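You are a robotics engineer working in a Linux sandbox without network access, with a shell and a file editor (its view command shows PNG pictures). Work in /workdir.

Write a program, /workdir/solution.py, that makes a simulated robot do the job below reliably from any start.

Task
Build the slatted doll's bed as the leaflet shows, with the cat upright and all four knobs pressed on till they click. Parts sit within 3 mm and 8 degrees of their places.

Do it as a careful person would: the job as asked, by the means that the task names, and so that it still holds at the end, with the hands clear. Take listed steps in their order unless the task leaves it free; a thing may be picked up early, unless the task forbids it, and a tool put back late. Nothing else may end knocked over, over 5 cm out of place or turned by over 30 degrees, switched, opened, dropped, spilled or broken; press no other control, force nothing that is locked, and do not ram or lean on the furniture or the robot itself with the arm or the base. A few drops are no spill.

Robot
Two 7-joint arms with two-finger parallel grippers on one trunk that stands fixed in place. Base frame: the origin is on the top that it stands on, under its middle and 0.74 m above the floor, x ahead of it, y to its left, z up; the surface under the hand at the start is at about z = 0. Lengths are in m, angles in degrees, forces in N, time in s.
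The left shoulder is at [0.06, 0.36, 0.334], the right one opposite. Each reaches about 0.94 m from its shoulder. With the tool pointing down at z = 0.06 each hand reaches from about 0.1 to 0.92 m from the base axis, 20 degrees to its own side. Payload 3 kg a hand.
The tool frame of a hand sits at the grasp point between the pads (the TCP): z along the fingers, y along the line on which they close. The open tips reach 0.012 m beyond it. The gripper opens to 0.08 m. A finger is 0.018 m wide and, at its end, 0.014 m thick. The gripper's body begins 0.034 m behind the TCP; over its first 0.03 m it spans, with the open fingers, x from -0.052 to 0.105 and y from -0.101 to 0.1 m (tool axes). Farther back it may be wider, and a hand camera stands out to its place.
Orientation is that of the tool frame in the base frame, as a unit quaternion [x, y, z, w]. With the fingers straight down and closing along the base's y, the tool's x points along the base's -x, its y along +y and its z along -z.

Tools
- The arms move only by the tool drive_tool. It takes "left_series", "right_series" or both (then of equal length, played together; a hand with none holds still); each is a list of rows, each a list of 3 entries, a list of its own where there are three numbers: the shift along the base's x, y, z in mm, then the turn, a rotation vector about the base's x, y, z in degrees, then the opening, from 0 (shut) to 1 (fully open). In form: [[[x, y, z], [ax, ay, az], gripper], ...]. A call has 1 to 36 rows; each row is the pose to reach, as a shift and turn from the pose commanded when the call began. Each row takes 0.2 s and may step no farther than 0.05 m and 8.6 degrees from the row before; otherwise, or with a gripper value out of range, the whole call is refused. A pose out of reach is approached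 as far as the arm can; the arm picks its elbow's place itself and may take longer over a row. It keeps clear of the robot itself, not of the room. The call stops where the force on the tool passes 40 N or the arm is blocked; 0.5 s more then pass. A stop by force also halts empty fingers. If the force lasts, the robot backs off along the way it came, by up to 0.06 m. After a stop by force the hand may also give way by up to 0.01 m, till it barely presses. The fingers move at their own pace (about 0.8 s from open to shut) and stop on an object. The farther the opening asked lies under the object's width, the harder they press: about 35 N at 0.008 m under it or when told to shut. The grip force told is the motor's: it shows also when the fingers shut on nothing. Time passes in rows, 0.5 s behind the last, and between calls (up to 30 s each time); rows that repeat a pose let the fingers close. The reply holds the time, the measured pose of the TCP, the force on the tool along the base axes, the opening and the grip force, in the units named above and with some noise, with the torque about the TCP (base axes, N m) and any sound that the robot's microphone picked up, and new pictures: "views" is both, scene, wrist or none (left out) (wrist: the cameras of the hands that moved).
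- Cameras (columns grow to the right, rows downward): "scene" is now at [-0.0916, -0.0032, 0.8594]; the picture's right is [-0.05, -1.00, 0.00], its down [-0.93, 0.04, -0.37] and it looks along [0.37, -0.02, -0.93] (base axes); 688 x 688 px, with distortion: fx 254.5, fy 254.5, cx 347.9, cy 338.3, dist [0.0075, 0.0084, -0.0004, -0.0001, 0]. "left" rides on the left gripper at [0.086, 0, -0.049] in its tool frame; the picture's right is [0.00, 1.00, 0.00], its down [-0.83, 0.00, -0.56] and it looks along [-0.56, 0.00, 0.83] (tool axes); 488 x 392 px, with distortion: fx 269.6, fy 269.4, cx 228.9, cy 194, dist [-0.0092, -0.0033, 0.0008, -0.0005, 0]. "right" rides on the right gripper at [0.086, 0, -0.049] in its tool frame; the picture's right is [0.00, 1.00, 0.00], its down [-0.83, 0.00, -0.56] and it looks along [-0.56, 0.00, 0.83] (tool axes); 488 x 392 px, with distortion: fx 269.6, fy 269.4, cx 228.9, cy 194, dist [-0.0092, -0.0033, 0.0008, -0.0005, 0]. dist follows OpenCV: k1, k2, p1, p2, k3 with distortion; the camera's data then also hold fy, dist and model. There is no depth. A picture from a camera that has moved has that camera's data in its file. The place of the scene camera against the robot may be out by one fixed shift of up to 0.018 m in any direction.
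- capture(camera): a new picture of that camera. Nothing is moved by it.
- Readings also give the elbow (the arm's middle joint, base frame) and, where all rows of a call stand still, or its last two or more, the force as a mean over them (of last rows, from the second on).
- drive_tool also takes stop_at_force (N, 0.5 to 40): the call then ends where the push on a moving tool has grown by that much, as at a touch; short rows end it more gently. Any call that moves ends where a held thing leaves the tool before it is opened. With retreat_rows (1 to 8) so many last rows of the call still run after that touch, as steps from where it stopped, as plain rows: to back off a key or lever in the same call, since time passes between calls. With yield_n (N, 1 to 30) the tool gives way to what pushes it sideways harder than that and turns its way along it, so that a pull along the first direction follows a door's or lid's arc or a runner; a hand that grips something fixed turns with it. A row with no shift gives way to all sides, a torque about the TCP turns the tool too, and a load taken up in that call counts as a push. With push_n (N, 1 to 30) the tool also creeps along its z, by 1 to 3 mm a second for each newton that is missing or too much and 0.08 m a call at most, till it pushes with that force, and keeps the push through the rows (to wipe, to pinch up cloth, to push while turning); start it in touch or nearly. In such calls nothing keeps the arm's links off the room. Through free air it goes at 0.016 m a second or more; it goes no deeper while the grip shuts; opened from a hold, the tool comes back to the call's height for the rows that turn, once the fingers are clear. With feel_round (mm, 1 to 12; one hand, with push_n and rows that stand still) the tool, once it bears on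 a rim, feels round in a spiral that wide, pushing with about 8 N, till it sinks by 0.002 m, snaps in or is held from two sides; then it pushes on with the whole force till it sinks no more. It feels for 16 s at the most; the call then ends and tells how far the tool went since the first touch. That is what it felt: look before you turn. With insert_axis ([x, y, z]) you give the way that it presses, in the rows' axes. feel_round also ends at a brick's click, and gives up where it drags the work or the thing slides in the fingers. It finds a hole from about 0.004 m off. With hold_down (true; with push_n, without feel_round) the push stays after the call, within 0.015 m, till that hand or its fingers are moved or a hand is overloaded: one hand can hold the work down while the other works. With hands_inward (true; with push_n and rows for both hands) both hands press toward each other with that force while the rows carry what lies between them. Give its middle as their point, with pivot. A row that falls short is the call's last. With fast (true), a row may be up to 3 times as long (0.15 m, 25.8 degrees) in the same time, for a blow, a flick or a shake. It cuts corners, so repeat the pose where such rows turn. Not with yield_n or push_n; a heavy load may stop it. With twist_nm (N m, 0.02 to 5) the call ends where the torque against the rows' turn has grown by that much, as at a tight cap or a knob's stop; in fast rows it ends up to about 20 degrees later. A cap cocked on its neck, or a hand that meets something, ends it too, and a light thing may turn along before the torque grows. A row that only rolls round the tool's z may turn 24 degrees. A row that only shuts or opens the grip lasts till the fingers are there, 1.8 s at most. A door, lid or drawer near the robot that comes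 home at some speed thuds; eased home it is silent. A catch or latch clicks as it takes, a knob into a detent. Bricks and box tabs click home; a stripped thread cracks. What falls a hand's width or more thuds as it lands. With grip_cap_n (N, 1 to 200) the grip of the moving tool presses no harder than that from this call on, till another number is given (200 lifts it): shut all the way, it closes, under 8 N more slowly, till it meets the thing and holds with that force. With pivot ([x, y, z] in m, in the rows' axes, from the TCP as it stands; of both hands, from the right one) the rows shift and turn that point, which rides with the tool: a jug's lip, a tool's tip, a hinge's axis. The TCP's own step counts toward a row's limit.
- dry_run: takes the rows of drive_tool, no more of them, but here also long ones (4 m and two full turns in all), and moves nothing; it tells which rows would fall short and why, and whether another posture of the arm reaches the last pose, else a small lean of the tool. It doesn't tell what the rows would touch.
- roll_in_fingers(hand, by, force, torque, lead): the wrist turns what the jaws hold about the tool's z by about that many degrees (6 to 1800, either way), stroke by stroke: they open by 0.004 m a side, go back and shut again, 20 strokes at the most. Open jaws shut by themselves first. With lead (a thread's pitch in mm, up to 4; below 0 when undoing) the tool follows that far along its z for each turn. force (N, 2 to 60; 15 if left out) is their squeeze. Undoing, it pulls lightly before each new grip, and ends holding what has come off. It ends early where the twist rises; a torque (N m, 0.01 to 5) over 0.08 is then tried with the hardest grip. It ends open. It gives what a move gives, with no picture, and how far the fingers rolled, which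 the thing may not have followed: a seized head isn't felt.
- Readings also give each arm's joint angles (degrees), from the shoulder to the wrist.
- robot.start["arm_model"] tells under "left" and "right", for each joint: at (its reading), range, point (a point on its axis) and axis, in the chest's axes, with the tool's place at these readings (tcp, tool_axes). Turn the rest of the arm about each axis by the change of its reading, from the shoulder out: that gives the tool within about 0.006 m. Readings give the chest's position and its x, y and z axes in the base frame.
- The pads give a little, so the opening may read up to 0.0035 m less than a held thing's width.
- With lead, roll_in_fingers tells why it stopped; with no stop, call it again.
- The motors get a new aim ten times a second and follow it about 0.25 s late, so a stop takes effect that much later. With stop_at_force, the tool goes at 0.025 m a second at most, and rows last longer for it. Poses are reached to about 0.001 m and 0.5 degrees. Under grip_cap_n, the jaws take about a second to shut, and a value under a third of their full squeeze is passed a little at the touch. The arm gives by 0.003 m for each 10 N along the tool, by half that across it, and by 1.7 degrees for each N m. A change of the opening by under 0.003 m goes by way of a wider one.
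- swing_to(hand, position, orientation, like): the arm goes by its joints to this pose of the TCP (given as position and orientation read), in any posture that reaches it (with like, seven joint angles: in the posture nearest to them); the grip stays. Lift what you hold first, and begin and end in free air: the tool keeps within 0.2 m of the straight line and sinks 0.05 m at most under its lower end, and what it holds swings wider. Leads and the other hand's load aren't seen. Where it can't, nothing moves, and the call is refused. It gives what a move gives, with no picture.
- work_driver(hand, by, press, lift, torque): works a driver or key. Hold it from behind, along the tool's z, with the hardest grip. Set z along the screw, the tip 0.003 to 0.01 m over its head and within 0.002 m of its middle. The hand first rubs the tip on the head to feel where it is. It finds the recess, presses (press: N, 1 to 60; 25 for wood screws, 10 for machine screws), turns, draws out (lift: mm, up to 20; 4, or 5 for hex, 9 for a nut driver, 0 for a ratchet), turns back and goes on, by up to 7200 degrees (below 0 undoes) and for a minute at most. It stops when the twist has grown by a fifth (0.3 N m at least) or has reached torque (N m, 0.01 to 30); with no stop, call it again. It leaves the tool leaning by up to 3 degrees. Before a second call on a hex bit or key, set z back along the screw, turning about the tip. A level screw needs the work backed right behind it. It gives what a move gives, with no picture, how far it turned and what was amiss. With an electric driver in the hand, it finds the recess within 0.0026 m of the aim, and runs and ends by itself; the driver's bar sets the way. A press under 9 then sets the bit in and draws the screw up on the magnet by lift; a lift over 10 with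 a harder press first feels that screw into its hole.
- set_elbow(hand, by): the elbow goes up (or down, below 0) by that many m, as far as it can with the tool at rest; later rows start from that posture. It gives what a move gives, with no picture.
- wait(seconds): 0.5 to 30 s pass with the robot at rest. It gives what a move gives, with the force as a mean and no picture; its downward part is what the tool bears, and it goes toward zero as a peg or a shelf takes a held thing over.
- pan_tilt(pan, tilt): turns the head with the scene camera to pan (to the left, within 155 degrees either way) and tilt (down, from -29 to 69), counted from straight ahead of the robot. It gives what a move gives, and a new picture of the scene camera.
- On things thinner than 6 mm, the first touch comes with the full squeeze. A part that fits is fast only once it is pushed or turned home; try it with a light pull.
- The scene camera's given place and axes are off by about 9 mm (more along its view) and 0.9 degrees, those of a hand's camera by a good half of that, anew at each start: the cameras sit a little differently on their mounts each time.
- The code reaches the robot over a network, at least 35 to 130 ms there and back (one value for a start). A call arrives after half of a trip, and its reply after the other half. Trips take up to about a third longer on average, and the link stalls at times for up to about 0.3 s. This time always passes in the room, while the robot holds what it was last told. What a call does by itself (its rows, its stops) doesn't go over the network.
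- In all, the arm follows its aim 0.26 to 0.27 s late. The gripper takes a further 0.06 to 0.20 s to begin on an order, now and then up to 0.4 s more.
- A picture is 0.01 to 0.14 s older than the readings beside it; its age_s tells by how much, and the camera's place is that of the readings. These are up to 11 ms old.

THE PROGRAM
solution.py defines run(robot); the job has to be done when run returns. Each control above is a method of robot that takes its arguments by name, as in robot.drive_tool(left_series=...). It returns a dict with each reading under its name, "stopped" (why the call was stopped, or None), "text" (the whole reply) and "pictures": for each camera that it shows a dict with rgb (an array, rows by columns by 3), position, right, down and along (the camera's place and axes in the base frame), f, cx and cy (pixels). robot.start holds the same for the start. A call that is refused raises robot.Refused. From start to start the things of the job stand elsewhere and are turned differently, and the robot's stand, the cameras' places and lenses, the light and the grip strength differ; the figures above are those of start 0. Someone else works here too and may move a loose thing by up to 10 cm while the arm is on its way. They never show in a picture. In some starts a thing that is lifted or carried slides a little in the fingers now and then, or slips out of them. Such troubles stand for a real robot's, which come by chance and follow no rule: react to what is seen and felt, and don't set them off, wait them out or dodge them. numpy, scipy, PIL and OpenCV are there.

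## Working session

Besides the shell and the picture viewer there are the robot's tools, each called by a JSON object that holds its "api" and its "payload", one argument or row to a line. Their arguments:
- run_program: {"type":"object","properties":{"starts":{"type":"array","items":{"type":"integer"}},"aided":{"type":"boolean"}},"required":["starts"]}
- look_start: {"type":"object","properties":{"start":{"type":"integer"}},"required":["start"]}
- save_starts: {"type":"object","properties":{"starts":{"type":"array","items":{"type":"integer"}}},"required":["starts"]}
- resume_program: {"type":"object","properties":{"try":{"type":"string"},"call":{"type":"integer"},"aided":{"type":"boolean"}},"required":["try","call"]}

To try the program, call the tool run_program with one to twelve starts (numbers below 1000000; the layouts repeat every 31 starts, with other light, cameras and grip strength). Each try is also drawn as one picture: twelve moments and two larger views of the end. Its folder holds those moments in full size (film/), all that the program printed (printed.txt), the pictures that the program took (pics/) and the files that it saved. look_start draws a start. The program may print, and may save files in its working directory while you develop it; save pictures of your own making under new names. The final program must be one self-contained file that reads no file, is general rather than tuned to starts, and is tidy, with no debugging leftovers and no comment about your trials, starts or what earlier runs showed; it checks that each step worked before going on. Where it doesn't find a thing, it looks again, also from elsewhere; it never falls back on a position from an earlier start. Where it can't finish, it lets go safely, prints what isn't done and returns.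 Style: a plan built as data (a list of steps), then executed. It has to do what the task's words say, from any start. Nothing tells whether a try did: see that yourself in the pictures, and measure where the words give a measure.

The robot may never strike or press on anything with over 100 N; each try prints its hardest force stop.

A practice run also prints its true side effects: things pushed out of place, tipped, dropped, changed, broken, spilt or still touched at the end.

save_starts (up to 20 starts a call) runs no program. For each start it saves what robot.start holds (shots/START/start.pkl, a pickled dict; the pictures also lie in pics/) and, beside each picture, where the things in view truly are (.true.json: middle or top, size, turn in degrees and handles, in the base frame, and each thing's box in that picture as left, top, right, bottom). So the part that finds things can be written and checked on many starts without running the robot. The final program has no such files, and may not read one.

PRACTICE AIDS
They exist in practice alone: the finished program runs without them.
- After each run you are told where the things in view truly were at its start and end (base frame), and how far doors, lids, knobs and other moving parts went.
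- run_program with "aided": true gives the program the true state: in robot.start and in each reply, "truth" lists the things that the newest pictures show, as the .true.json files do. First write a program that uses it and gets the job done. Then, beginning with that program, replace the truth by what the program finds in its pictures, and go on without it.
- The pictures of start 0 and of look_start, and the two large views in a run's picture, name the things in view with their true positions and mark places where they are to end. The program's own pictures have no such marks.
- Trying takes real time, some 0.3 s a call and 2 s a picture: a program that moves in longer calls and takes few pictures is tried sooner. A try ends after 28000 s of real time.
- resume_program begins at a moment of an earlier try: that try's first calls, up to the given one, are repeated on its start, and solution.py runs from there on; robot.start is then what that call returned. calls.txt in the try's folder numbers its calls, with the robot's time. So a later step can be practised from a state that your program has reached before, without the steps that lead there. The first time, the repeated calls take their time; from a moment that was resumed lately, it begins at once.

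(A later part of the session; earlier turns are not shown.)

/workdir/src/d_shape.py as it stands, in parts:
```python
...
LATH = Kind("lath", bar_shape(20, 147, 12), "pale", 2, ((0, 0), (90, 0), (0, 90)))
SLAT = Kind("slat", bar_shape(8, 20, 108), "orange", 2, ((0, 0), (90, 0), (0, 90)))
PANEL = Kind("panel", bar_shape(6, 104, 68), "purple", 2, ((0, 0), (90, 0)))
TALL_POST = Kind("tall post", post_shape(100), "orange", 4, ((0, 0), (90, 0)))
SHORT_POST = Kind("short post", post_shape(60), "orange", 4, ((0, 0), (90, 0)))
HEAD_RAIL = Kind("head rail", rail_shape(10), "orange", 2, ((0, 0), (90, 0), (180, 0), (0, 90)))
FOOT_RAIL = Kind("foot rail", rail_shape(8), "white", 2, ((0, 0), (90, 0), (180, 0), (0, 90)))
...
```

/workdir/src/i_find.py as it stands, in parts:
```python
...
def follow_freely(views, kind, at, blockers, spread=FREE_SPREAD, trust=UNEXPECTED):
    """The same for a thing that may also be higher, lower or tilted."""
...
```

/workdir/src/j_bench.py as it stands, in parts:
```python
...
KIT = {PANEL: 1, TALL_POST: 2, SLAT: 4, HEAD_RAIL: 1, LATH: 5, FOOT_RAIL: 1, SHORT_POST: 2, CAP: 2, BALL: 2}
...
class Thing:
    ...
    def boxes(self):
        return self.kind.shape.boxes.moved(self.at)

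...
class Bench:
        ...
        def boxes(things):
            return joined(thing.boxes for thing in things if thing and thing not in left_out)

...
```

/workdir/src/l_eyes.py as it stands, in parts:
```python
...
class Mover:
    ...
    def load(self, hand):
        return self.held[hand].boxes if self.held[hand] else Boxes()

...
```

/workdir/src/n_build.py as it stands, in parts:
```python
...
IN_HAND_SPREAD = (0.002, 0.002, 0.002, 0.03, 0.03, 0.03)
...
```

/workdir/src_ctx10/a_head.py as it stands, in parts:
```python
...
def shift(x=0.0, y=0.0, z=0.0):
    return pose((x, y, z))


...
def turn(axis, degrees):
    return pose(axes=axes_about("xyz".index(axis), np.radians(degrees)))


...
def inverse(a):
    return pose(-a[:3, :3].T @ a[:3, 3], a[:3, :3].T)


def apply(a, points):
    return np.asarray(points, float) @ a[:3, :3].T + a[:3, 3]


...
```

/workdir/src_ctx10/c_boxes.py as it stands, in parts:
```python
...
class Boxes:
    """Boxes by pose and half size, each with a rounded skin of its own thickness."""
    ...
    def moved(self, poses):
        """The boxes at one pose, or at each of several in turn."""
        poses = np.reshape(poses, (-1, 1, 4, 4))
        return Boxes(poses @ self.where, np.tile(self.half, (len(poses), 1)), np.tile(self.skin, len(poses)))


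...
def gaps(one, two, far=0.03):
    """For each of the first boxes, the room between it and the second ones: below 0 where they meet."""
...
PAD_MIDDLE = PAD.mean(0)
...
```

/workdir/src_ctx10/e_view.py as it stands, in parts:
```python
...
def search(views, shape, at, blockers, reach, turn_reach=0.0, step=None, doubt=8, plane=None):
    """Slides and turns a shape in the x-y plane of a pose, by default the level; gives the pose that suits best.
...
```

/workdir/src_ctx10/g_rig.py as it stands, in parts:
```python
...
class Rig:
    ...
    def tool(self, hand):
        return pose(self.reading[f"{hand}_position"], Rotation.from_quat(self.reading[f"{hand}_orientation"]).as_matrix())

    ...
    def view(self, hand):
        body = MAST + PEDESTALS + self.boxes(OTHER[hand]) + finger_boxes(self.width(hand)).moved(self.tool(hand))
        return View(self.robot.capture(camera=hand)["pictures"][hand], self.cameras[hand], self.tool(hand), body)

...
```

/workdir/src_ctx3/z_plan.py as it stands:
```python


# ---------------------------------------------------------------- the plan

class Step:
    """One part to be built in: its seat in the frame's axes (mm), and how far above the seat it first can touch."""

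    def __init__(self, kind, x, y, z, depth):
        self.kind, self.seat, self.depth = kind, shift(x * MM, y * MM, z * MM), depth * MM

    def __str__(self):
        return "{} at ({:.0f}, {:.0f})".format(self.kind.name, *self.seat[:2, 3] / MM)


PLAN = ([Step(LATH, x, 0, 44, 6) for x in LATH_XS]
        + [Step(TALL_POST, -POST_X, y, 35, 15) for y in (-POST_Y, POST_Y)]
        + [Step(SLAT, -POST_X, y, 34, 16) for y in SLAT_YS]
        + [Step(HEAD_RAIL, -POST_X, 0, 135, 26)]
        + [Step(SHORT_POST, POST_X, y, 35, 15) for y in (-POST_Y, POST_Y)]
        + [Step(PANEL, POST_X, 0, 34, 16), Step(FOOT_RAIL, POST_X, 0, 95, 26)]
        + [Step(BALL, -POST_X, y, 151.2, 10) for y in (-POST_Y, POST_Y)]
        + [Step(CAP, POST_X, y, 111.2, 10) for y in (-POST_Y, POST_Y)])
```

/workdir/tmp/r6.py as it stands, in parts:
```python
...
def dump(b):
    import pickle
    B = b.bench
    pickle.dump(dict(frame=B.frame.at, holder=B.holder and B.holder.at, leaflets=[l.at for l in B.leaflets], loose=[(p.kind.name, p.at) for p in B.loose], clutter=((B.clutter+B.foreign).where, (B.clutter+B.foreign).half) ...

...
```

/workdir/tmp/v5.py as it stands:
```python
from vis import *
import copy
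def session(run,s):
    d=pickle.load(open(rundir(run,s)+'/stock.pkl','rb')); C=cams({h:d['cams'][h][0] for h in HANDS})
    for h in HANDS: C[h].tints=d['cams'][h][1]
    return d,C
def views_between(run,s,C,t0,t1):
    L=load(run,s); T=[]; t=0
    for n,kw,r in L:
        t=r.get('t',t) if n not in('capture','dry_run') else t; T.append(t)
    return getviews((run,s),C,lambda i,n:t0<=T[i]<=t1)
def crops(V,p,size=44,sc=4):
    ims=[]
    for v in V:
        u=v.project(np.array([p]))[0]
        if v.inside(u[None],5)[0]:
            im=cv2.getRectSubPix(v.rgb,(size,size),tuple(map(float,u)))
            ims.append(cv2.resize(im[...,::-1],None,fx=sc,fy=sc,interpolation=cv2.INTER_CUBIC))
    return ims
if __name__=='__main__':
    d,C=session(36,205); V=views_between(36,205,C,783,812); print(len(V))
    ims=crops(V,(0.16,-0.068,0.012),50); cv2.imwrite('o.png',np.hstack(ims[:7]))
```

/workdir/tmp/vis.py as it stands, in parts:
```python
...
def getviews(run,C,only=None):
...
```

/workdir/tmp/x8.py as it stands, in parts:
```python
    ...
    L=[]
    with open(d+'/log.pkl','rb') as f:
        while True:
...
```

```bash
cd /workdir; cat src/i_find.py
```

```text
# ---------------------------------------------------------------- finding things in pictures

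CELL = 0.0025
WHOLE_TABLE = np.array([[-0.1, -0.85], [0.75, 1.1]])
LIKELY, SURE = 0.42, 0.62
UNEXPECTED, EXPECTED = 0.3, 0.55
FREE_SPREAD = (0.004, 0.004, 0.004, 0.08, 0.08, 0.08)


def overhead(views, paint, height, region, blockers):
    """A map of a level: how much of the paint the pictures show at each cell, and how many of them show the cell."""
    xs, ys = (np.arange(low, high, CELL) for low, high in region.T)
    votes, count = np.zeros((2, len(xs), len(ys)), np.float32)
    corners = np.stack(np.meshgrid(region[0, 0] + CELL * (np.arange(len(xs) // 4 + 1) * 4 + 1.5),
                                   region[0, 1] + CELL * (np.arange(len(ys) // 4 + 1) * 4 + 1.5), height,
                                   indexing="ij"), -1)[:, :, 0]
    for view in views:
        pixels = cv2.resize(np.float32(view.project(corners)), None, fx=4, fy=4)[:len(xs), :len(ys)]
        shown = cv2.remap(view.uncovered(blockers), pixels, None, cv2.INTER_LINEAR)
        votes += shown * sample(likeness(view.colours, paint), pixels)
        count += shown
    return votes, count


def footprint(shape, at):
    """A mask of the cells that a shape covers from above, about its middle."""
    size = int(shape.radius / CELL) + 5
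    mask = np.zeros((2 * size + 1,) * 2, np.uint8)
    pieces = shape.hulls or np.split(shape.corners, len(shape.boxes))
    for piece in pieces:
        cells = ((piece - shape.middle) @ at[:2, :3].T / CELL + size)[:, ::-1]
        cv2.fillConvexPoly(mask, cv2.convexHull((cells * 16).astype(np.int32)), 1, shift=4)
    return mask


def proposals(views, kind, rest, region, blockers, most):
    """The poses, in one way of resting, at which patches of the kind's paint have its outline: a list for each."""
    middle = apply(rest, kind.shape.middle)
    votes, count = overhead(views, kind.paint, middle[2] + 0.2 * (middle[2] - rest_height(kind, rest)), region, blockers)
    share = votes / (count + 0.6)
    lever = np.linalg.norm((apply(rest, kind.shape.corners) - middle)[:, :2], axis=1).max()
    period = 360 / kind.alike if abs(rest[2, 2]) > 0.9 else 360
    yaws = np.arange(0, period, min(30.0, np.degrees(0.011 / lever)))
    best, best_yaw = np.zeros((2,) + share.shape, np.float32)
    for yaw in yaws:
        mask = footprint(kind.shape, turn("z", yaw) @ rest)
        inner = cv2.erode(mask, np.ones((2, 2))) if mask.sum() > 60 else mask
        ring = cv2.dilate(mask, np.ones((7, 7))) - cv2.dilate(mask, np.ones((3, 3)))
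        match = cv2.filter2D(share, -1, np.float32(inner / inner.sum() - 0.8 * ring / ring.sum()))
        best_yaw[match > best] = yaw
        best = np.maximum(best, match)
    cells = np.argwhere((best == ndimage.maximum_filter(best, 9)) & (best > max(0.15, 0.25 * best.max())))
    cells = sorted(cells, key=lambda cell: -best[tuple(cell)])[:most]
    flips = (0, 180) if period > 180 else (0,)
    return [[shift(*region[0] + CELL * cell) @ turn("z", best_yaw[tuple(cell)] + flip) @ shift(*-middle[:2]) @ rest
             for flip in flips] for cell in cells]


def rest_height(kind, at):
    return apply(at, np.concatenate(kind.shape.hulls or [kind.shape.corners]))[:, 2].min()


def paint_share(views, kind, at, blockers):
    """How much of a thing that the pictures can show has its paint, and how many pictures' worth they show."""
    cores = kind.shape.cores
    sizes = cores.half.prod(1)
    random = np.random.default_rng(0)
    which = random.choice(len(cores), 60, p=sizes / sizes.sum())
    points = apply(at, cores.where[which, :3, 3] + random.uniform(-1, 1, (60, 3)) * np.maximum(cores.half[which] - 0.002, 0))
    shares = [np.zeros(0)]
    for view in views:
        pixels = view.project(points)
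        shown = view.inside(pixels) & ~hidden(points, view.camera[:3, 3], view.body + blockers)
        shares.append(likeness(sample(view.colours, pixels[None])[0], kind.paint)[shown])
    shares = np.concatenate(shares)
    return float(shares.sum() / (len(shares) + 3)), len(shares) / len(points)


def best_views(views, kind, at, blockers, most=4):
    """The pictures that show most of a thing's edges, for its size in them."""
    worth = [len(visible_edges(view, kind.shape, at, blockers, 4.0)[0]) for view in views]
    return [views[k] for k in np.argsort(worth)[::-1][:most] if worth[k] >= 4]


def borne_out(views, kind, at, blockers, agreement, trust):
    """How well pictures bear out a thing's pose (0 to 1), by its fitted edges, its outline and its paint. Glare and
    shade hide the paint, so for a thing that is expected there, a greater share (trust) is granted without it."""
    painted, shown = paint_share(views, kind, at, blockers)
    outline = search(views, kind.shape, at, blockers, 0.0)[1]
    print('   ', kind.name, at[:3, 3].round(3), round(at[2, 2], 2), 'agree %.2f outline %.2f paint %.2f shown %.1f' % (agreement, outline, painted, shown)) if VERBOSE > 1 else 0  #DEV
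    return (agreement + outline) / 2 * min(1.0, trust + painted) * min(1.0, 0.65 + shown / 4)


def follow(views, kind, at, blockers, reach, turn_reach, trust=UNEXPECTED):
    """Fixes a resting thing that is about at a pose. Gives its pose and how well the pictures bear it out (0 to 1)."""
    views = best_views(views, kind, at, blockers)
    if not views:
        return at, 0.0
    turns = turn_reach > 0 and (kind.alike < ROUND or abs(at[2, 2]) < 0.9)
    at = search(views, kind.shape, at, blockers, reach, turn_reach * turns)[0]
    spread = np.multiply(LEVEL_SPREAD, [1, 1, max(turns, 1e-3)])
    values, _, agreement = fit(lambda v: [(view, view.camera, kind.shape, on_level(at, v), blockers) for view in views], spread)
    return on_level(at, values), borne_out(views, kind, on_level(at, values), blockers, agreement, trust)


def follow_freely(views, kind, at, blockers, spread=FREE_SPREAD, trust=UNEXPECTED):
    """The same for a thing that may also be higher, lower or tilted."""
    def placed(values):
        return at @ shift(*kind.shape.middle) @ twist(values) @ shift(*-kind.shape.middle)

    values, _, agreement = fit(lambda v: [(view, view.camera, kind.shape, placed(v), blockers) for view in views],
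                               spread, (6.0, 4.0, 2.5, 1.5))
    return placed(values), borne_out(views, kind, placed(values), blockers, agreement, trust)


def track_frame(views, at, blockers):
    """The frame's pose from close by, where it was last seen or a few millimetres off; and how sure that is."""
    def fitted(start, reaches):
        values, _, agreement = fit(lambda v: [(view, view.camera, FRAME.shape, on_level(start, v), blockers)
                                              for view in views], [0.002, 0.002, 0.005], reaches)
        return on_level(start, values), agreement

    found = fitted(at, (4.0, 2.5, 1.5))
    if found[1] < 0.8:
        slid = search(views, FRAME.shape, at, blockers, 0.009, 4.0)[0]
        found = max(found, fitted(slid, (3.0, 2.0, 1.5)), key=lambda item: item[1])
    return found


def find(views, kind, blockers, region=WHOLE_TABLE, wanted=1, least=LIKELY):
    """The likeliest poses of so many things of a kind, as (score, pose)."""
    found = []
    for rest in kind.rests:
        for guesses in proposals(views, kind, rest, region, blockers, wanted + 4):
            for guess in guesses:
                lever = np.linalg.norm(np.ptp(apply(guess, kind.shape.corners)[:, :2], axis=0)) / 2
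                at, score = follow(views, kind, guess, blockers, 0.006, min(45.0, np.degrees(0.014 / lever)))
                found = distinct(kind, found + [(score, at)])
            if sum(score > SURE for score, _ in found) >= wanted:
                return found[:wanted]
    return [(score, at) for score, at in found[:wanted] if score > least]


def painted_points(views, paint, region, blockers, same_paint):
    """Points in space that the pictures show in a paint for which no known thing accounts, and how surely."""
    lines = [np.arange(low, high, 0.004) for low, high in (*region.T, (0.003, 0.14))]
    points = np.stack(np.meshgrid(*lines), -1).reshape(-1, len(lines[2]), 3).astype(np.float32)
    votes = []
    for view in views:
        pixels, painted = view.project(points), likeness(view.colours, paint)
        against = (1 - painted) * (0.6 + 1.4 * likeness(view.colours, "table"))
        vote = sample(np.float32(painted * view.uncovered(same_paint) - against), pixels)
        votes.append((vote * view.inside(pixels)).ravel().astype(np.float32))
    keep = np.maximum(votes, 0).sum(0) > 1.5
    points = points.reshape(-1, 3)[keep]
    merit = sum(vote[keep] * ~hidden(points, view.camera[:3, 3], view.body + blockers) for view, vote in zip(views, votes))
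    return points[merit > 1.5], merit[merit > 1.5]


def streaks(points, merit, length, most=3):
    """The middles and directions of the straight streaks, of about this length, that hold most of the points."""
    random, found = np.random.default_rng(0), []
    while len(found) < most and len(points) > 15:
        best = np.zeros(len(points))
        for a, b in points[random.integers(len(points), size=(300, 2))]:
            along = (points - (a + b) / 2) @ unit(b - a)
            aside = np.linalg.norm(points - (a + b) / 2 - np.outer(along, unit(b - a)), axis=1)
            weights = merit * np.exp(-(aside / 0.014) ** 4) * (np.abs(along) < 0.6 * length)
            best = weights if weights.sum() > best.sum() else best
        middle = np.average(points, 0, best)
        way = np.linalg.eigh(np.cov(points.T, aweights=best))[1][:, 2]
        found.append((middle + way * np.percentile((points[best > 0.5] - middle) @ way, (1, 99)).mean(), way))
        points, merit = points[best < 0.01], merit[best < 0.01]
    return found


def find_tumbled(views, kind, blockers, same_paint, region):
    """The likeliest pose of a part that may lie on other things or lean against them, as (score, pose)."""
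    shape, found = kind.shape, [(0.0, None)]
    sizes = np.ptp(shape.corners, axis=0)
    for middle, way in streaks(*painted_points(views, kind.paint, region, blockers, same_paint), sizes.max()):
        across = unit(np.cross(UP, way) + 1e-6)
        streak = np.array([way, across, np.cross(way, across)]).T
        for rest, flip in itertools.product(kind.rests, (0, 180)):
            long = rest[:3, shape.long_axis]
            at = turn("z", flip - np.degrees(np.arctan2(long[1], long[0]))) @ pose(axes=rest[:3, :3]) @ shift(*-shape.middle)
            is_long = sizes.max() > 0.06 and abs(long[2]) < 0.5
            at = pose(middle, streak if is_long else np.eye(3)) @ at
            some = best_views(views, kind, at, blockers, 5)
            if some and not (flip and kind.alike == 2 and rest[2, 2] > 0.9):
                for first, reach, turn_reach in ((1, 0.012, 30 * is_long), (2, 0.012, 6), (0, 0.016, 6), (1, 0.004, 15 * is_long)):
                    plane = pose(apply(at, shape.middle), np.roll(streak if is_long else np.eye(3), -first, 1))
                    at = search(some, shape, at, blockers, reach, turn_reach, plane=plane)[0]
                at, score = follow_freely(some, kind, at, blockers)
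                height, gap = rest_height(kind, at), gaps(shape.cores.moved(at), blockers).min()
                deepest = 0.0135 if at[2, 2] > 0.95 and kind in SOCKETS else 0.0075
                if height > -0.003 and gap > -deepest and min(height, gap) < 0.006:
                    found.append((score, at))
        if max(score for score, _ in found) > SURE:
            break
    return max(found, key=lambda item: item[0])


def ears_on_top(views, at, blockers):
    """How much more the panel's faces darken where the cat's ears belong than at the same spots upside down."""
    spots = np.array([[[(0, side * y, 34 + level * z) for y in ys for z in (14, 17, 20) for side in (-1, 1)]
                       for ys in ((10, 12, 14), (24, 27, 30))] for level in (1, -1)]) * MM
    votes, weights = [0.0], [1e-6]
    for view in views:
        eye = apply(inverse(at), view.camera[:3, 3]) - PANEL.shape.middle
        points = apply(at, spots.reshape(-1, 3) + (0.003 * np.sign(eye[0]), 0, 0))
        pixels = view.project(points)
        shown = (view.inside(pixels) & ~hidden(points, view.camera[:3, 3], view.body + blockers)).reshape(2, 2, -1)
        if shown.mean(2).min() > 0.3:
            light = (sample(view.colours, pixels[None])[0, :, 2].reshape(2, 2, -1) * shown).sum(2) / shown.sum(2)
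            votes.append(light[0, 1] - light[0, 0] - light[1, 1] + light[1, 0])
            weights.append(eye[0] ** 2 / (eye @ eye) ** 2)
    return float(np.average(votes, weights=weights))


def right_way_up(views, kind, at, blockers):
    """A part's pose; the panel's, whose outline doesn't tell, with its top at the cat's ears."""
    note("  ears %.2f" % ears_on_top(views, at, blockers), end="") if kind is PANEL else 0  #DEV
    return at @ kind.shape.rolled(180) if kind is PANEL and ears_on_top(views, at, blockers) < 0 else at


def distinct(kind, found):
    """The surest first, and none that takes the room of a surer one."""
    kept, cores = [], kind.shape.cores
    for score, at in sorted(found, key=lambda item: -item[0]):
        if all(gaps(cores.moved(at), cores.moved(other)).min() > -0.002 for _, other in kept):
            kept.append((score, at))
    return kept


def find_leaflets(views):
    """The leaflets that stand along the far side of the table."""
    def best(at, *reaches):
        some = best_views(views, LEAFLET, at, Boxes(), 4)
        return search(some, LEAFLET.shape, at, Boxes(), *reaches, doubt=100) if some else (at, 0.0)

    def apart_from(found, distance):
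        kept = []
        for at, score in sorted(found, key=lambda item: -item[1]):
            if all(np.abs(at[:2, 3] - other[:2, 3]).max() > distance for other, _ in kept):
                kept.append((at, score))
        return kept

    rough = [best(shift(x, y), 0.055, 5.0, 0.007) for x in (0.47, 0.56, 0.65) for y in np.arange(-0.9, 1.0, 0.1)]
    exact = [best(at, 0.014, 2.0, 0.002) for at, _ in apart_from(rough, 0.015)[:12]]
    print('leaflets', [(at[:2, 3].round(3).tolist(), round(score, 2)) for at, score in apart_from(exact, 0.015)[:6]]) if VERBOSE else 0  #DEV
    return [at for at, score in apart_from(exact, 0.4) if score > 0.25]


def find_clutter(views, known):
    """Boxes over whatever else lies on the table: low ones over narrow patches, tall ones over wide patches."""
    region = np.array([[0.0, WHOLE_TABLE[0, 1]], [0.7, WHOLE_TABLE[1, 1]]])
    votes, count = overhead(views, "table", 0.015, region, known.grown(0.002))
    mask = cv2.morphologyEx(np.uint8((votes < 0.25 * count) & (count > 0.9)), cv2.MORPH_OPEN, np.ones((3, 3)))
    labels, count = ndimage.label(mask)
    inset = ndimage.distance_transform_edt(mask) * CELL
    patches, boxes = [np.argwhere(labels == k + 1) for k in range(count)], Boxes()
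    while patches:
        cells = patches.pop()
        middle, size, angle = cv2.minAreaRect(np.float32(cells))
        if len(cells) < 0.7 * size[0] * size[1] and min(size) * CELL > 0.03:
            along = cells[:, np.ptp(cells, axis=0).argmax()]
            patches += [cells[along <= along.mean()], cells[along > along.mean()]]
            continue
        height = 0.17 if inset[tuple(cells.T)].max() > 0.025 else 0.032
        at = shift(*region[0] + CELL * np.array(middle), height / 2) @ turn("z", angle)
        is_shadow = gaps(Boxes(at, (0, 0, height / 2)), known)[0] < 0.018 and min(size) * CELL < 0.025
        if not is_shadow:
            boxes += Boxes(at, ((size[0] + 1) * CELL / 2, (size[1] + 1) * CELL / 2, height / 2))
    return boxes
```

```bash
cd /workdir; cat src/f_reach.py | sed -n 1,137p; cat tmp/vis.py | head -40; grep -n "^PAD\|^PALM\|^WRIST\|^def finger_boxes\|^def room_at\|^def gaps" -A3 src/c_boxes.py | head -60
```

```text
# ---------------------------------------------------------------- where an arm can be, and its ways

PARKED = np.array([0.0, -30, -62, 112, -25, 78, -45])
ARM_MARGIN, BODY_MARGIN, TRAVEL_MARGIN = 0.012, 0.010, 0.015
LINK_MARGIN, OTHER_ARM_MARGIN, PEDESTAL_MARGIN = 0.024, 0.015, 0.03
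OWN_MARGINS = ((0, 4, 0.03), (0, 6, 0.025), (2, 6, 0.01))
LEAST_REACH, CROWDED = 0.246, 0.25


def from_shoulder(hand, tools):
    """How far the wrist is from a shoulder, for tool poses."""
    wrists = tools[..., :3, 3] - WRIST_TO_TOOL[2] * tools[..., :3, 2]
    return np.linalg.norm(wrists - SHOULDER[hand], axis=-1)


def parked_boxes(hand):
    return arm_boxes(hand, PARKED) + hand_boxes(0.08).moved(tool_pose(hand, PARKED))


class Arm:
    """One arm among obstacles, with the jaws at some opening and perhaps a load (boxes in the tool's axes)."""

    def __init__(self, hand, things, other_arm, opening=0.08, load=Boxes()):
        self.hand, self.things, self.opening, self.load = hand, things + TABLE, opening, load
        self.foreign = MAST + other_arm
        self.body = MAST + other_arm.grown(OTHER_ARM_MARGIN) + PEDESTALS.grown(PEDESTAL_MARGIN)

    def hand_room(self, tools):
        """For tool poses, the least room from the hand and its load to the things and to the robot's body."""
        tools = np.reshape(tools, (-1, 4, 4))
        tips, palm = finger_boxes(self.opening) + self.load, PALM + WRIST.grown(0.004)
        return (room_at(tools, tips + palm, self.things),
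                np.minimum(room_at(tools, palm, self.body), room_at(tools, tips, self.foreign + PEDESTALS)))

    def links_room(self, joints):
        """For rows of joint angles, the least room that the links have beyond their margins."""
        poses = link_poses(self.hand, joints)
        rooms = [from_shoulder(self.hand, poses[:, 6]) - LEAST_REACH]
        around = self.things.grown(ARM_MARGIN) + self.foreign.grown(LINK_MARGIN)
        for k, link in LINKS[self.hand].items():
            others = around if k < 4 else around + PEDESTALS.grown(ARM_MARGIN)
            rooms.append(room_at(poses[:, k], link, others, 0.001))
        for k, j, margin in OWN_MARGINS:
            link = LINKS[self.hand].get(j, PALM + WRIST)
            rooms.append(room_at(np.linalg.inv(poses[:, k]) @ poses[:, j], link, LINKS[self.hand][k].grown(margin), 0.001))
        return np.min(rooms, 0)

    def posture(self, tool, near=None, limit=12.0):
        """The easiest free posture for a tool pose and its strain; with near, one that is also close to that."""
        rows = postures(self.hand, tool, 3.0)
        costs = strain(rows) + (0 if near is None else (((rows - near) / 25) ** 2).sum(1))
        order = np.argsort(costs)[:(costs < limit).sum()]
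        for some in (order[:1], order[1:40:3]):
            free = some[self.links_room(rows[some]) > 0] if len(some) else some
            if len(free):
                return rows[free[0]], float(costs[free[0]])
        return None, np.inf

    def column(self, tool, joints, rise):
        """Postures along a straight shift of the tool, 3 cm apart at most, or None where the arm can't follow."""
        rows = [joints]
        count = int(np.ceil(np.linalg.norm(rise) / 0.03))
        for k in range(1, count + 1):
            rows.append(self.posture(shift(*np.multiply(rise, k / count)) @ tool, rows[-1], 26.0)[0])
            if rows[-1] is None or np.abs(rows[-1] - rows[-2]).max() > 25:
                return None
        return rows

    def clear(self, start, end, growth=0.1):
        """Whether the even turn of all joints from one posture to another is free. Where an end has less room than
        the margins ask for, the room has to grow on the way from there."""
        rows = np.linspace(start, end, int(np.abs(end - start) @ [0.8, 0.8, 0.5, 0.5, 0.3, 0.3, 0.15] / 1.2) + 3)
        tools = link_poses(self.hand, rows)[:, 6]
        gone = np.append(0, np.linalg.norm(np.diff(tools[:, :3, 3], axis=0), axis=1).cumsum())

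        def enough(room):
            least = np.minimum(room[0] + growth * gone, room[-1] + growth * (gone[-1] - gone))
            return (room >= np.minimum(0, least - 0.002)).all()

        things, body = self.hand_room(tools)
        return enough(things - TRAVEL_MARGIN) and enough(body - BODY_MARGIN) and enough(self.links_room(rows))

    def room(self, joints):
        """The least room that a posture leaves beyond the margins for travel."""
        things, body = self.hand_room(tool_pose(self.hand, joints))
        return min(things[0] - TRAVEL_MARGIN, body[0] - BODY_MARGIN, self.links_room(joints)[0])

    def ladder(self, joints):
        """Postures that take the tool up from a posture in steps, as far as the arm gets."""
        rungs, tool = [joints], tool_pose(self.hand, joints)
        out = unit((tool[:3, 3] - SHOULDER[self.hand]) * [1, 1, 0])
        steps = ((0 * out, 0.06), (0.04 * out, 0.06), (-0.04 * out, 0.06), ((0.05, 0, 0), 0.03), (0 * out, 0.025),
                 (0.05 * out, 0.02), (-0.05 * out, 0.02))
        while tool[2, 3] < 0.42 and len(rungs) < 12:
            for aside, up in steps:
                higher = shift(*aside[:2], up) @ tool
                rung = self.posture(higher, rungs[-1], 45.0)[0]
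                if (rung is not None and self.room(rung) > min(0, self.room(rungs[-1]) - 0.001)
                        and self.clear(rungs[-1], rung, 0.0)):
                    rungs, tool = rungs + [rung], higher
                    break
            else:
                break
        return rungs

    def way(self, start, end, random, roundabout=False):
        """Postures to swing through, from the one after start to end; None if no free way is found."""
        if not roundabout and self.clear(start, end):
            return [end]
        up, down = self.ladder(start), self.ladder(end)
        pairs = sorted(itertools.product(range(len(up)), range(len(down))), key=lambda p: sum(p) + max(p))
        for i, j in pairs[1:] * (not roundabout):
            if self.clear(up[i], down[j]):
                return self.straightened(up[:i + 1] + down[j::-1])
        for attempt in range(150):
            i, j = random.integers(len(up)), random.integers(len(down))
            via = up[i] + random.uniform() * (down[j] - up[i])
            via += random.uniform(0, 0.7) * (np.array([via[0], -15, 0, 105, 0, 70, via[6]]) - via)
            via = np.clip(via + random.normal(size=7) * (8 + attempt / 6), JOINT_LOW + 10, JOINT_HIGH - 10)
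            if self.room(via) > 0 and self.clear(up[i], via) and self.clear(via, down[j]):
                return self.straightened(up[:i + 1] + [via]) + self.straightened([via] + down[j::-1])
        return None

    def straightened(self, rows):
        out, i = [], 0
        while i < len(rows) - 1:
            i = next(j for j in range(len(rows) - 1, i, -1) if j == i + 1 or self.clear(rows[i], rows[j]))
            out.append(rows[i])
        return out


def camera_pose(target, distance, azimuth, lean):
    """The tool pose from which its camera looks at a point: toward the azimuth, leaning from straight down."""
    camera = shift(*target) @ turn("z", azimuth) @ turn("y", -lean) @ DOWN @ turn("z", 90) @ shift(z=-distance)
    return camera @ inverse(MOUNT)
import sys; sys.path.insert(0,'/workdir/tmp')
from lg import *
import glob
exec(''.join(open(f).read() for f in sorted(glob.glob('/workdir/src/[a-y]_*.py'))))
ERR0={'left':np.array([.58,-1.27,-3.13,6.15,6.29,2.37])*1e-3,'right':np.array([3.28,2.08,-2.14,8.83,3.01,0])*1e-3,'scene':np.zeros(6)}
def cams(err=None):
    c={h:Camera() for h in HANDS}
    for h in HANDS:
        if err is not None: c[h].mount_error=err[h]
    return c
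def rtool(r,h): return pose(r[h+'_position'],Rotation.from_quat(r[h+'_orientation']).as_matrix())
def getviews(run,C,only=None):
    V=[];last=None
    for i,(n,kw,r) in enumerate(load(run)):
        if 'left_position' in r: last=r
        if n!='capture' or (only is not None and not only(i,len(V))): continue
        for h,p in r.get('pictures',{}).items():
            if h=='scene': continue
            o=OTHER[h]; q=last[o+'_joint angles']
            body=MAST+PEDESTALS+arm_boxes(o,q)+hand_boxes(last[o+'_grip_width']).moved(rtool(last,o))+finger_boxes(last[h+'_grip_width']).moved(rtool(last,h))
            v=View(p,C[h],rtool(last,h),body); v.name=h; v.rgb=p['rgb']; v.call=i; v.r=last; V.append(v)
    return V
def draw(v,items,sc=4,crop=True,pad=14,gain=1.0,size=None,rot=True,boxes=None):
    im=cv2.resize(np.clip(v.rgb[...,::-1]*gain,0,255).astype('u1'),None,fx=sc,fy=sc,interpolation=cv2.INTER_CUBIC); allp=[]
    for it in items:
        shape,at=it[:2]; bl=it[2] if len(it)>2 else Boxes()
        P,uv,n=visible_edges(v,shape,at,bl); allp.append(uv)
        for u in uv: cv2.circle(im,tuple(int(round(c*4)) for c in (u+0.5)*sc-0.5),4,(0,0,255),-1,cv2.LINE_AA,2)
    for w,h in (zip(boxes.where,boxes.half+boxes.skin[:,None]) if boxes is not None else ()):
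        if (apply(inverse(v.camera),apply(w,CORNERS*h))[:,2]<0.02).any(): continue
        c=(v.project(apply(w,CORNERS*h))+0.5)*sc-0.5
        for i in range(8):
            for b in (1,2,4):
                if not i&b: cv2.line(im,tuple(int(a) for a in c[i]),tuple(int(a) for a in c[i|b]),(0,255,0),1,cv2.LINE_AA)
    if crop:
        allp=np.concatenate(allp)
        if len(allp)==0: return None
        lo=np.maximum(allp.min(0)-pad,0)*sc; hi=(allp.max(0)+pad)*sc
        im=im[int(lo[1]):int(hi[1]),int(lo[0]):int(hi[0])]
    if size: 
54:def gaps(one, two, far=0.03):
55-    """For each of the first boxes, the room between it and the second ones: below 0 where they meet."""
56-    out = np.full(len(one), far)
57-    if not len(one) or not len(two):
--
80:def room_at(poses, boxes, others, far=0.03):
81-    """For each pose (or row of poses) of some boxes, the least room between them and others."""
82-    return gaps(boxes.moved(poses), others, far).reshape(len(poses), -1).min(1)
83-
--
119:WRIST = rod((0, 0, -130), (0, 0, -255), 47)
120:PALM = (box((-18, -97, -145), (18, 97, -38), 4) + box((-52, -18, -82), (-20, 18, -42))
121-        + box((-14, -14, -27), (14, 14, 1)).moved(MOUNT) + rod((25, 0, -92), (85, 0, -72), 7))
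122-FINGER = (box((-9, 0, -5.5), (9, 14.5, 12)) + box((-10.5, 13, -34), (10.5, 26.5, -22))
123-          + box((-10, -10, -36), (10, 0, -2)).moved(shift(0, 0.0145, 0.012) @ turn("x", 19.4)))
124:PAD = np.array([(x, 0, z) for x in np.arange(-8.5, 9) for z in np.arange(-4.5, 12)]) * MM
125:PAD_MIDDLE = PAD.mean(0)
126-
127-
128:def finger_boxes(opening):
129-    return FINGER.moved([shift(y=opening / 2), turn("z", 180) @ shift(y=opening / 2)])
130-
131-
```

```bash
cd /workdir/tmp; cat > p2.py <<'E'
from v5 import *
import time
exec(open('/workdir/src/z_plan.py').read())
def swung(view,kind,at):
    """(score, angle)"""
    out=[]
    for a in range(-80,81,4):
        t=shift(*PAD_MIDDLE)@turn('y',a)@shift(*-PAD_MIDDLE)@at
        out.append((search([view],kind.shape,view.tool@t,Boxes(),0.0015,step=0.00075,plane=view.tool@shift(*PAD_MIDDLE)@turn('x',90),doubt=20)[1],a))
    return out
def carries(run,s,kinds):
    d,C=session(run,s); V=getviews((run,s),C); out=[]; cur=None
    L=load(run,s)
    for v in V:
        h=v.name; held=v.r[h+'_finger_force']>10 and v.r[h+'_grip_width']>0.004
        first=held and L[v.call-1][0]=='drive_tool' and (L[v.call-2][2].get(h+'_finger_force',99)<5 or L[v.call-3][2].get(h+'_finger_force',99)<5)
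        if first:
            cur=None
            for name,at in d['loose']:
                k=[k for k in KIT if k.name==name][0]
                if k in kinds and gaps(Boxes(v.tool@shift(*PAD_MIDDLE),(0,0,0)),k.shape.boxes.moved(at)).min()<0.005:
                    a=inverse(v.tool)@at
                    a=inverse(v.tool)@follow_freely([v],k,at,Boxes(),IN_HAND_SPREAD,1.0)[0]
                    cur=[k,a,[v]]; out.append(cur)
        elif held and cur and cur[2][0].name==h: cur[2].append(v)
        elif not held and cur and cur[2][0].name==h: cur=None
    return out
if __name__=='__main__':
  for r in sys.argv[1:]:
    run,s=map(int,r.split('/'))
    for k,a,vs in carries(run,s,(LATH,)):
        line=f'{r} {k.name} t{vs[0].r["t"]:.0f} off{apply(a,k.shape.middle)[0]*1e3:4.0f} '
        for v in vs[:2]:
            o=swung(v,k,a); b=max(o); z=[x for x in o if x[1]==0][0]
            line+=f'| at0 {z[0]:.2f} best {b[0]:.2f} {b[1]:3d} '
        print(line,flush=True)
E
time python p2.py 37/15754 37/15855 37/15788 37/15624
```

```text
37/15754 lath t127 off  -5 | at0 0.45 best 0.45   0 | at0 0.46 best 0.46   0 
37/15754 lath t163 off  -2 | at0 0.47 best 0.47   0 | at0 0.45 best 0.45   0 
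37/15754 lath t208 off  -0 | at0 0.48 best 0.48   0 | at0 0.38 best 0.38   0 
37/15754 lath t246 off  -0 | at0 0.50 best 0.50   0 | at0 0.48 best 0.48   0 
37/15754 lath t291 off -66 | at0 0.27 best 0.28   4 | at0 0.09 best 0.20  28 
37/15855 lath t120 off  -1 | at0 0.45 best 0.45   0 
37/15855 lath t238 off   1 | at0 0.41 best 0.41   0 | at0 0.39 best 0.39   0 
37/15855 lath t329 off  20 | at0 0.48 best 0.48   0 | at0 0.44 best 0.44   0 
37/15855 lath t366 off -33 | at0 0.37 best 0.37   0 | at0 0.07 best 0.26  12 
37/15788 lath t221 off  -0 | at0 0.41 best 0.41   0 
37/15788 lath t272 off  44 | at0 0.54 best 0.54   0 | at0 0.47 best 0.47   0 
37/15788 lath t306 off  -1 | at0 0.46 best 0.46   0 | at0 0.38 best 0.38   0 
37/15788 lath t344 off  -0 | at0 0.51 best 0.51   0 | at0 0.34 best 0.34   0 
37/15788 lath t382 off   1 | at0 0.49 best 0.49   0 | at0 0.21 best 0.25  -4 
37/15624 lath t126 off   0 | at0 0.46 best 0.46   0 
37/15624 lath t182 off  50 | at0 0.03 best 0.10  48 | at0 0.09 best 0.12 -36 
37/15624 lath t230 off  -1 | at0 0.36 best 0.36   0 | at0 0.32 best 0.32   0 
37/15624 lath t280 off  -0 | at0 0.47 best 0.47   0 | at0 0.38 best 0.38   0 
37/15624 lath t312 off  -2 | at0 0.42 best 0.42   0 | at0 0.38 best 0.38   0 
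37/15624 lath t345 off  42 | at0 0.50 best 0.50   0 | at0 0.44 best 0.44   0 
real	0m5.147s
user	0m4.641s
sys	0m0.431s
```

```bash
cd /workdir/tmp; cat > p3.py <<'E'
from p2 import *
n=0; allr=[]
for p in sorted(glob.glob('/workdir/runs/0[23][0479]_start*')):
    run,s=int(p.split('/')[-1][:3]),int(p.split('start')[-1])
    if run<29 or not glob.glob(p+'/stock.pkl') or not glob.glob(p+'/log.pkl'): continue
    try: cs=carries(run,s,(LATH,SLAT,PANEL,TALL_POST,SHORT_POST,HEAD_RAIL,FOOT_RAIL))
    except Exception as e: print(p,repr(e)); continue
    for k,a,vs in cs:
        if len(vs)<2: continue
        res=[]
        for v in vs[:2]:
            o=swung(v,k,a); b=max(o); z=max(x for x in o if abs(x[1])<=4); res.append((z[0],b[0],b[1]))
        n+=1; allr.append((run,s,k.name,vs[0].r['t'],res))
        if abs(res[1][2])>4 or abs(res[0][2])>4: print(run,s,k.name,round(vs[0].r['t']),'off%.0f'%(apply(a,k.shape.middle)[0]*1e3),' | '.join('%.2f %.2f %d'%r for r in res),flush=True)
print(n); pickle.dump(allr,open('p3.pkl','wb'))
E
time python p3.py
```

```text
29 21 lath 162 off-25 0.33 0.33 0 | 0.04 0.29 48
29 27 tall post 546 off-12 0.19 0.19 72 | 0.20 0.20 -4
29 27 tall post 584 off-34 0.13 0.15 -16 | 0.14 0.14 0
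29 30 lath 213 off-34 0.35 0.35 0 | 0.11 0.29 12
29 30 lath 287 off28 0.09 0.10 32 | 0.05 0.17 32
29 30 slat 409 off1 0.41 0.41 -4 | 0.20 0.26 -48
29 30 slat 436 off-9 0.32 0.32 -4 | 0.29 0.30 -16
29 30 slat 466 off16 0.39 0.39 0 | 0.13 0.30 48
29 3102 slat 458 off2 0.39 0.39 -4 | 0.34 0.38 32
29 3102 slat 487 off2 0.45 0.45 -4 | 0.27 0.31 -8
29 3102 head rail 583 off-16 0.11 0.11 0 | 0.08 0.09 32
29 3102 foot rail 884 off-0 0.15 0.15 0 | 0.07 0.07 44
29 3107 slat 579 off0 0.33 0.33 -4 | 0.27 0.27 -12
29 3109 lath 1220 off33 -0.02 0.12 32 | 0.01 0.09 36
29 3112 lath 140 off-2 0.45 0.45 0 | 0.20 0.29 -36
29 3118 lath 355 off-36 0.40 0.40 0 | 0.19 0.30 8
29 3118 slat 514 off3 0.42 0.43 -8 | 0.35 0.35 4
29 3118 slat 551 off-16 0.32 0.32 0 | 0.24 0.25 16
29 6208 tall post 367 off-16 0.19 0.20 28 | 0.16 0.16 0
29 6208 slat 408 off16 0.39 0.39 -4 | 0.21 0.28 60
30 15 slat 468 off1 0.39 0.39 -4 | 0.22 0.25 20
30 15 slat 504 off-3 0.46 0.46 -4 | 0.27 0.29 40
30 15 foot rail 843 off-4 0.07 0.10 16 | 0.05 0.08 -24
30 21 lath 159 off-24 0.34 0.34 0 | 0.09 0.17 12
30 21 tall post 457 off-24 0.17 0.17 0 | 0.10 0.10 -32
30 21 slat 524 off10 0.39 0.39 0 | 0.23 0.25 12
30 21 lath 837 off33 -0.03 0.09 68 | 0.09 0.17 36
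30 30 lath 166 off33 0.35 0.35 0 | 0.22 0.28 -8
30 30 lath 289 off2 0.46 0.46 0 | 0.05 0.20 16
30 30 slat 559 off2 0.39 0.39 -4 | 0.30 0.32 44
30 30 slat 618 off-14 0.31 0.31 -4 | 0.23 0.24 32
30 30 short post 777 off-3 0.43 0.43 0 | 0.15 0.16 12
30 3112 lath 140 off31 0.54 0.54 0 | 0.10 0.46 -36
30 6200 tall post 311 off9 0.30 0.30 0 | 0.26 0.27 -8
30 6200 slat 426 off-3 0.38 0.38 0 | 0.24 0.30 16
30 6203 tall post 470 off-12 0.20 0.22 64 | 0.25 0.25 0
30 6205 lath 416 off48 0.55 0.55 0 | 0.37 0.44 -8
30 6205 slat 540 off1 0.41 0.41 -4 | 0.06 0.19 64
30 6205 slat 592 off-5 0.42 0.42 -4 | 0.14 0.28 64
30 6205 slat 632 off2 0.44 0.44 4 | 0.32 0.36 -8
30 6205 head rail 714 off1 0.35 0.35 0 | 0.11 0.13 -28
30 6216 slat 544 off-2 0.37 0.37 -4 | 0.32 0.32 -8
30 6216 slat 679 off-14 0.36 0.36 0 | 0.14 0.18 24
30 6216 panel 861 off5 0.37 0.39 8 | 0.32 0.35 8
30 6224 slat 359 off1 0.41 0.41 -4 | 0.35 0.38 -8
30 6224 slat 393 off13 0.39 0.39 4 | 0.18 0.26 44
34 9302 slat 416 off1 0.33 0.35 -8 | 0.25 0.27 -8
34 9302 slat 453 off-2 0.37 0.37 -8 | 0.24 0.27 56
34 9302 slat 488 off1 0.42 0.42 -4 | 0.22 0.24 -12
34 9302 panel 733 off8 0.37 0.38 16 | 0.30 0.31 12
34 9305 lath 292 off45 0.51 0.51 0 | 0.31 0.36 -8
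34 9305 slat 453 off2 0.41 0.42 -8 | 0.31 0.36 28
34 9305 slat 489 off0 0.41 0.41 -4 | 0.32 0.33 40
34 9305 slat 538 off-14 0.29 0.29 -4 | 0.20 0.21 -8
34 9307 slat 439 off11 0.40 0.40 -4 | 0.23 0.24 -76
34 9307 slat 578 off-12 0.27 0.27 0 | 0.22 0.25 12
34 9307 panel 824 off1 0.30 0.30 4 | 0.29 0.32 12
34 9308 tall post 400 off11 0.31 0.31 -4 | 0.26 0.27 -8
34 9308 slat 446 off3 0.43 0.43 0 | 0.21 0.29 -20
34 9308 slat 523 off29 0.44 0.44 -4 | 0.12 0.22 -28
34 9310 slat 413 off2 0.45 0.47 -8 | 0.21 0.28 -56
34 9310 slat 489 off29 0.45 0.45 -4 | 0.18 0.19 -8
34 9310 panel 701 off16 0.25 0.25 -4 | 0.16 0.26 64
34 9311 lath 437 off-3 -0.03 0.05 68 | 0.01 0.05 12
34 9312 lath 335 off-10 0.04 0.06 -76 | -0.02 0.08 36
34 9312 slat 1028 off-1 0.36 0.36 0 | 0.31 0.33 40
34 9312 slat 1078 off-13 0.27 0.27 -4 | 0.21 0.22 -8
34 9312 slat 1134 off1 0.38 0.38 -8 | 0.26 0.39 20
34 9312 panel 1380 off16 0.43 0.43 0 | 0.25 0.31 64
34 9317 lath 201 off15 0.46 0.46 0 | 0.04 0.24 -40
34 9317 head rail 652 off27 0.06 0.12 -56 | 0.05 0.10 72
34 9317 tall post 737 off32 0.25 0.26 -12 | 0.26 0.26 0
34 9317 slat 925 off27 0.44 0.46 -8 | 0.16 0.19 -16
34 9318 lath 246 off-17 0.44 0.44 0 | 0.12 0.33 12
34 9318 tall post 348 off-12 0.21 0.21 72 | 0.20 0.20 -4
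34 9318 slat 458 off1 0.39 0.39 0 | 0.39 0.40 -8
34 9318 slat 489 off1 0.39 0.39 -4 | 0.23 0.35 64
34 9318 slat 530 off-12 0.38 0.38 0 | 0.27 0.27 -12
34 9326 slat 428 off0 0.44 0.44 -4 | 0.24 0.27 32
34 9326 head rail 590 off-0 0.11 0.14 -16 | 0.07 0.10 -16
34 9326 panel 718 off-19 0.41 0.43 8 | 0.30 0.41 40
34 9327 tall post 379 off-12 0.21 0.25 68 | 0.20 0.20 -4
34 9327 tall post 427 off-32 0.16 0.18 -12 | 0.16 0.17 -12
34 9327 panel 817 off17 0.40 0.40 4 | 0.29 0.29 8
34 9330 lath 154 off2 0.42 0.42 0 | 0.07 0.20 16
34 9330 lath 535 off-39 0.04 0.09 16 | 0.06 0.12 80
37 15624 lath 182 off50 0.03 0.10 48 | 0.09 0.12 -36
37 15624 slat 472 off15 0.41 0.41 0 | 0.14 0.24 68
37 15624 slat 609 off-5 0.35 0.35 -4 | 0.29 0.31 8
37 15624 slat 644 off1 0.38 0.38 0 | 0.32 0.34 76
37 15624 slat 746 off-10 0.36 0.36 -4 | 0.23 0.24 -8
37 15624 panel 986 off-0 0.38 0.40 8 | 0.37 0.37 4
37 15656 lath 153 off-48 0.30 0.30 0 | 0.20 0.25 16
37 15656 slat 568 off-2 0.40 0.40 -4 | 0.32 0.33 56
37 15656 slat 599 off-1 0.43 0.43 -8 | 0.22 0.29 -60
37 15689 tall post 386 off-34 0.16 0.18 -16 | 0.12 0.20 -16
37 15689 foot rail 1004 off1 0.09 0.09 -40 | 0.03 0.09 32
37 15721 lath 281 off22 0.01 0.03 52 | 0.02 0.06 -40
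37 15721 slat 418 off-2 0.48 0.48 -4 | 0.26 0.26 -28
37 15721 slat 482 off11 0.43 0.43 -4 | 0.21 0.22 44
37 15721 slat 536 off-12 0.32 0.32 0 | 0.30 0.33 16
37 15754 lath 291 off-66 0.28 0.28 4 | 0.12 0.20 28
37 15823 slat 541 off-9 0.31 0.31 -8 | 0.30 0.33 -8
37 15855 lath 366 off-33 0.37 0.37 0 | 0.08 0.26 12
37 15888 tall post 458 off12 0.27 0.28 -8 | 0.28 0.28 0
37 15888 slat 537 off-1 0.10 0.10 72 | 0.28 0.28 4
37 15888 slat 575 off12 0.43 0.43 0 | 0.26 0.28 -68
37 15888 slat 728 off1 0.43 0.43 -4 | 0.21 0.25 -56
37 15888 head rail 1002 off6 0.05 0.08 -68 | 0.00 0.08 64
37 15954 slat 614 off-15 0.36 0.36 -4 | 0.19 0.20 12
37 15987 lath 130 off3 0.42 0.42 0 | 0.12 0.19 12
37 15987 tall post 591 off-0 0.18 0.20 8 | 0.26 0.26 -4
37 15987 slat 802 off0 0.40 0.40 -4 | 0.27 0.37 36
37 15987 panel 1042 off19 0.24 0.24 0 | 0.18 0.19 12
512
real	2m7.943s
user	1m52.946s
sys	0m6.115s
```

```bash
cd /workdir/tmp; cat > p4.py <<'E'
from p2 import *
ims=[]
for run,s,t in ((34,9330,154),(30,30,289),(29,30,213),(34,9317,201),(30,3112,140),(37,15987,130)):
    d,C=session(run,s); V=views_between(run,s,C,t-12,t+25); i=[k for k,v in enumerate(V) if abs(v.r['t']-t)<1][0]
    L=load(run,s); r=L[V[i].call+1][2]; h=V[i].name
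    print(run,s,V[i].tool[:3,3].round(3),r[h+'_ft_force'],r[h+'_ft_torque'])
    ims.append(np.vstack([cv2.resize(v.rgb[...,::-1],(244,196)) for v in V[i-2:i+2]]))
cv2.imwrite('o.png',np.hstack(ims))
E
python p4.py
```

```text
34 9330 [ 0.226 -0.352  0.016] [-1.2, 0.7, -2.8] [0.02, -0.1, -0.03]
30 30 [ 0.225 -0.351  0.017] [-2.3, -0.6, -3.5] [0.02, -0.21, 0.03]
29 30 [ 0.253 -0.341  0.016] [0.6, 0.4, -2.3] [0.06, -0.18, -0.04]
34 9317 [ 0.158 -0.22   0.016] [0.3, 0.4, 0.0] [0.06, -0.01, -0.01]Traceback (most recent call last):
  File "/workdir/tmp/p4.py", line 7, in <module>
    ims.append(np.vstack([cv2.resize(v.rgb[...,::-1],(244,196)) for v in V[i-2:i+2]]))
               ~~~~~~~~~^^^^^^^^^^^^^^^^^^^^^^^^^^^^^^^^^^^^^^^^^^^^^^^^^^^^^^^^^^^^^
    return _nx.concatenate(arrs, 0, dtype=dtype, casting=casting)
           ~~~~~~~~~~~~~~~^^^^^^^^^^^^^^^^^^^^^^^^^^^^^^^^^^^^^^^
ValueError: need at least one array to concatenate
```

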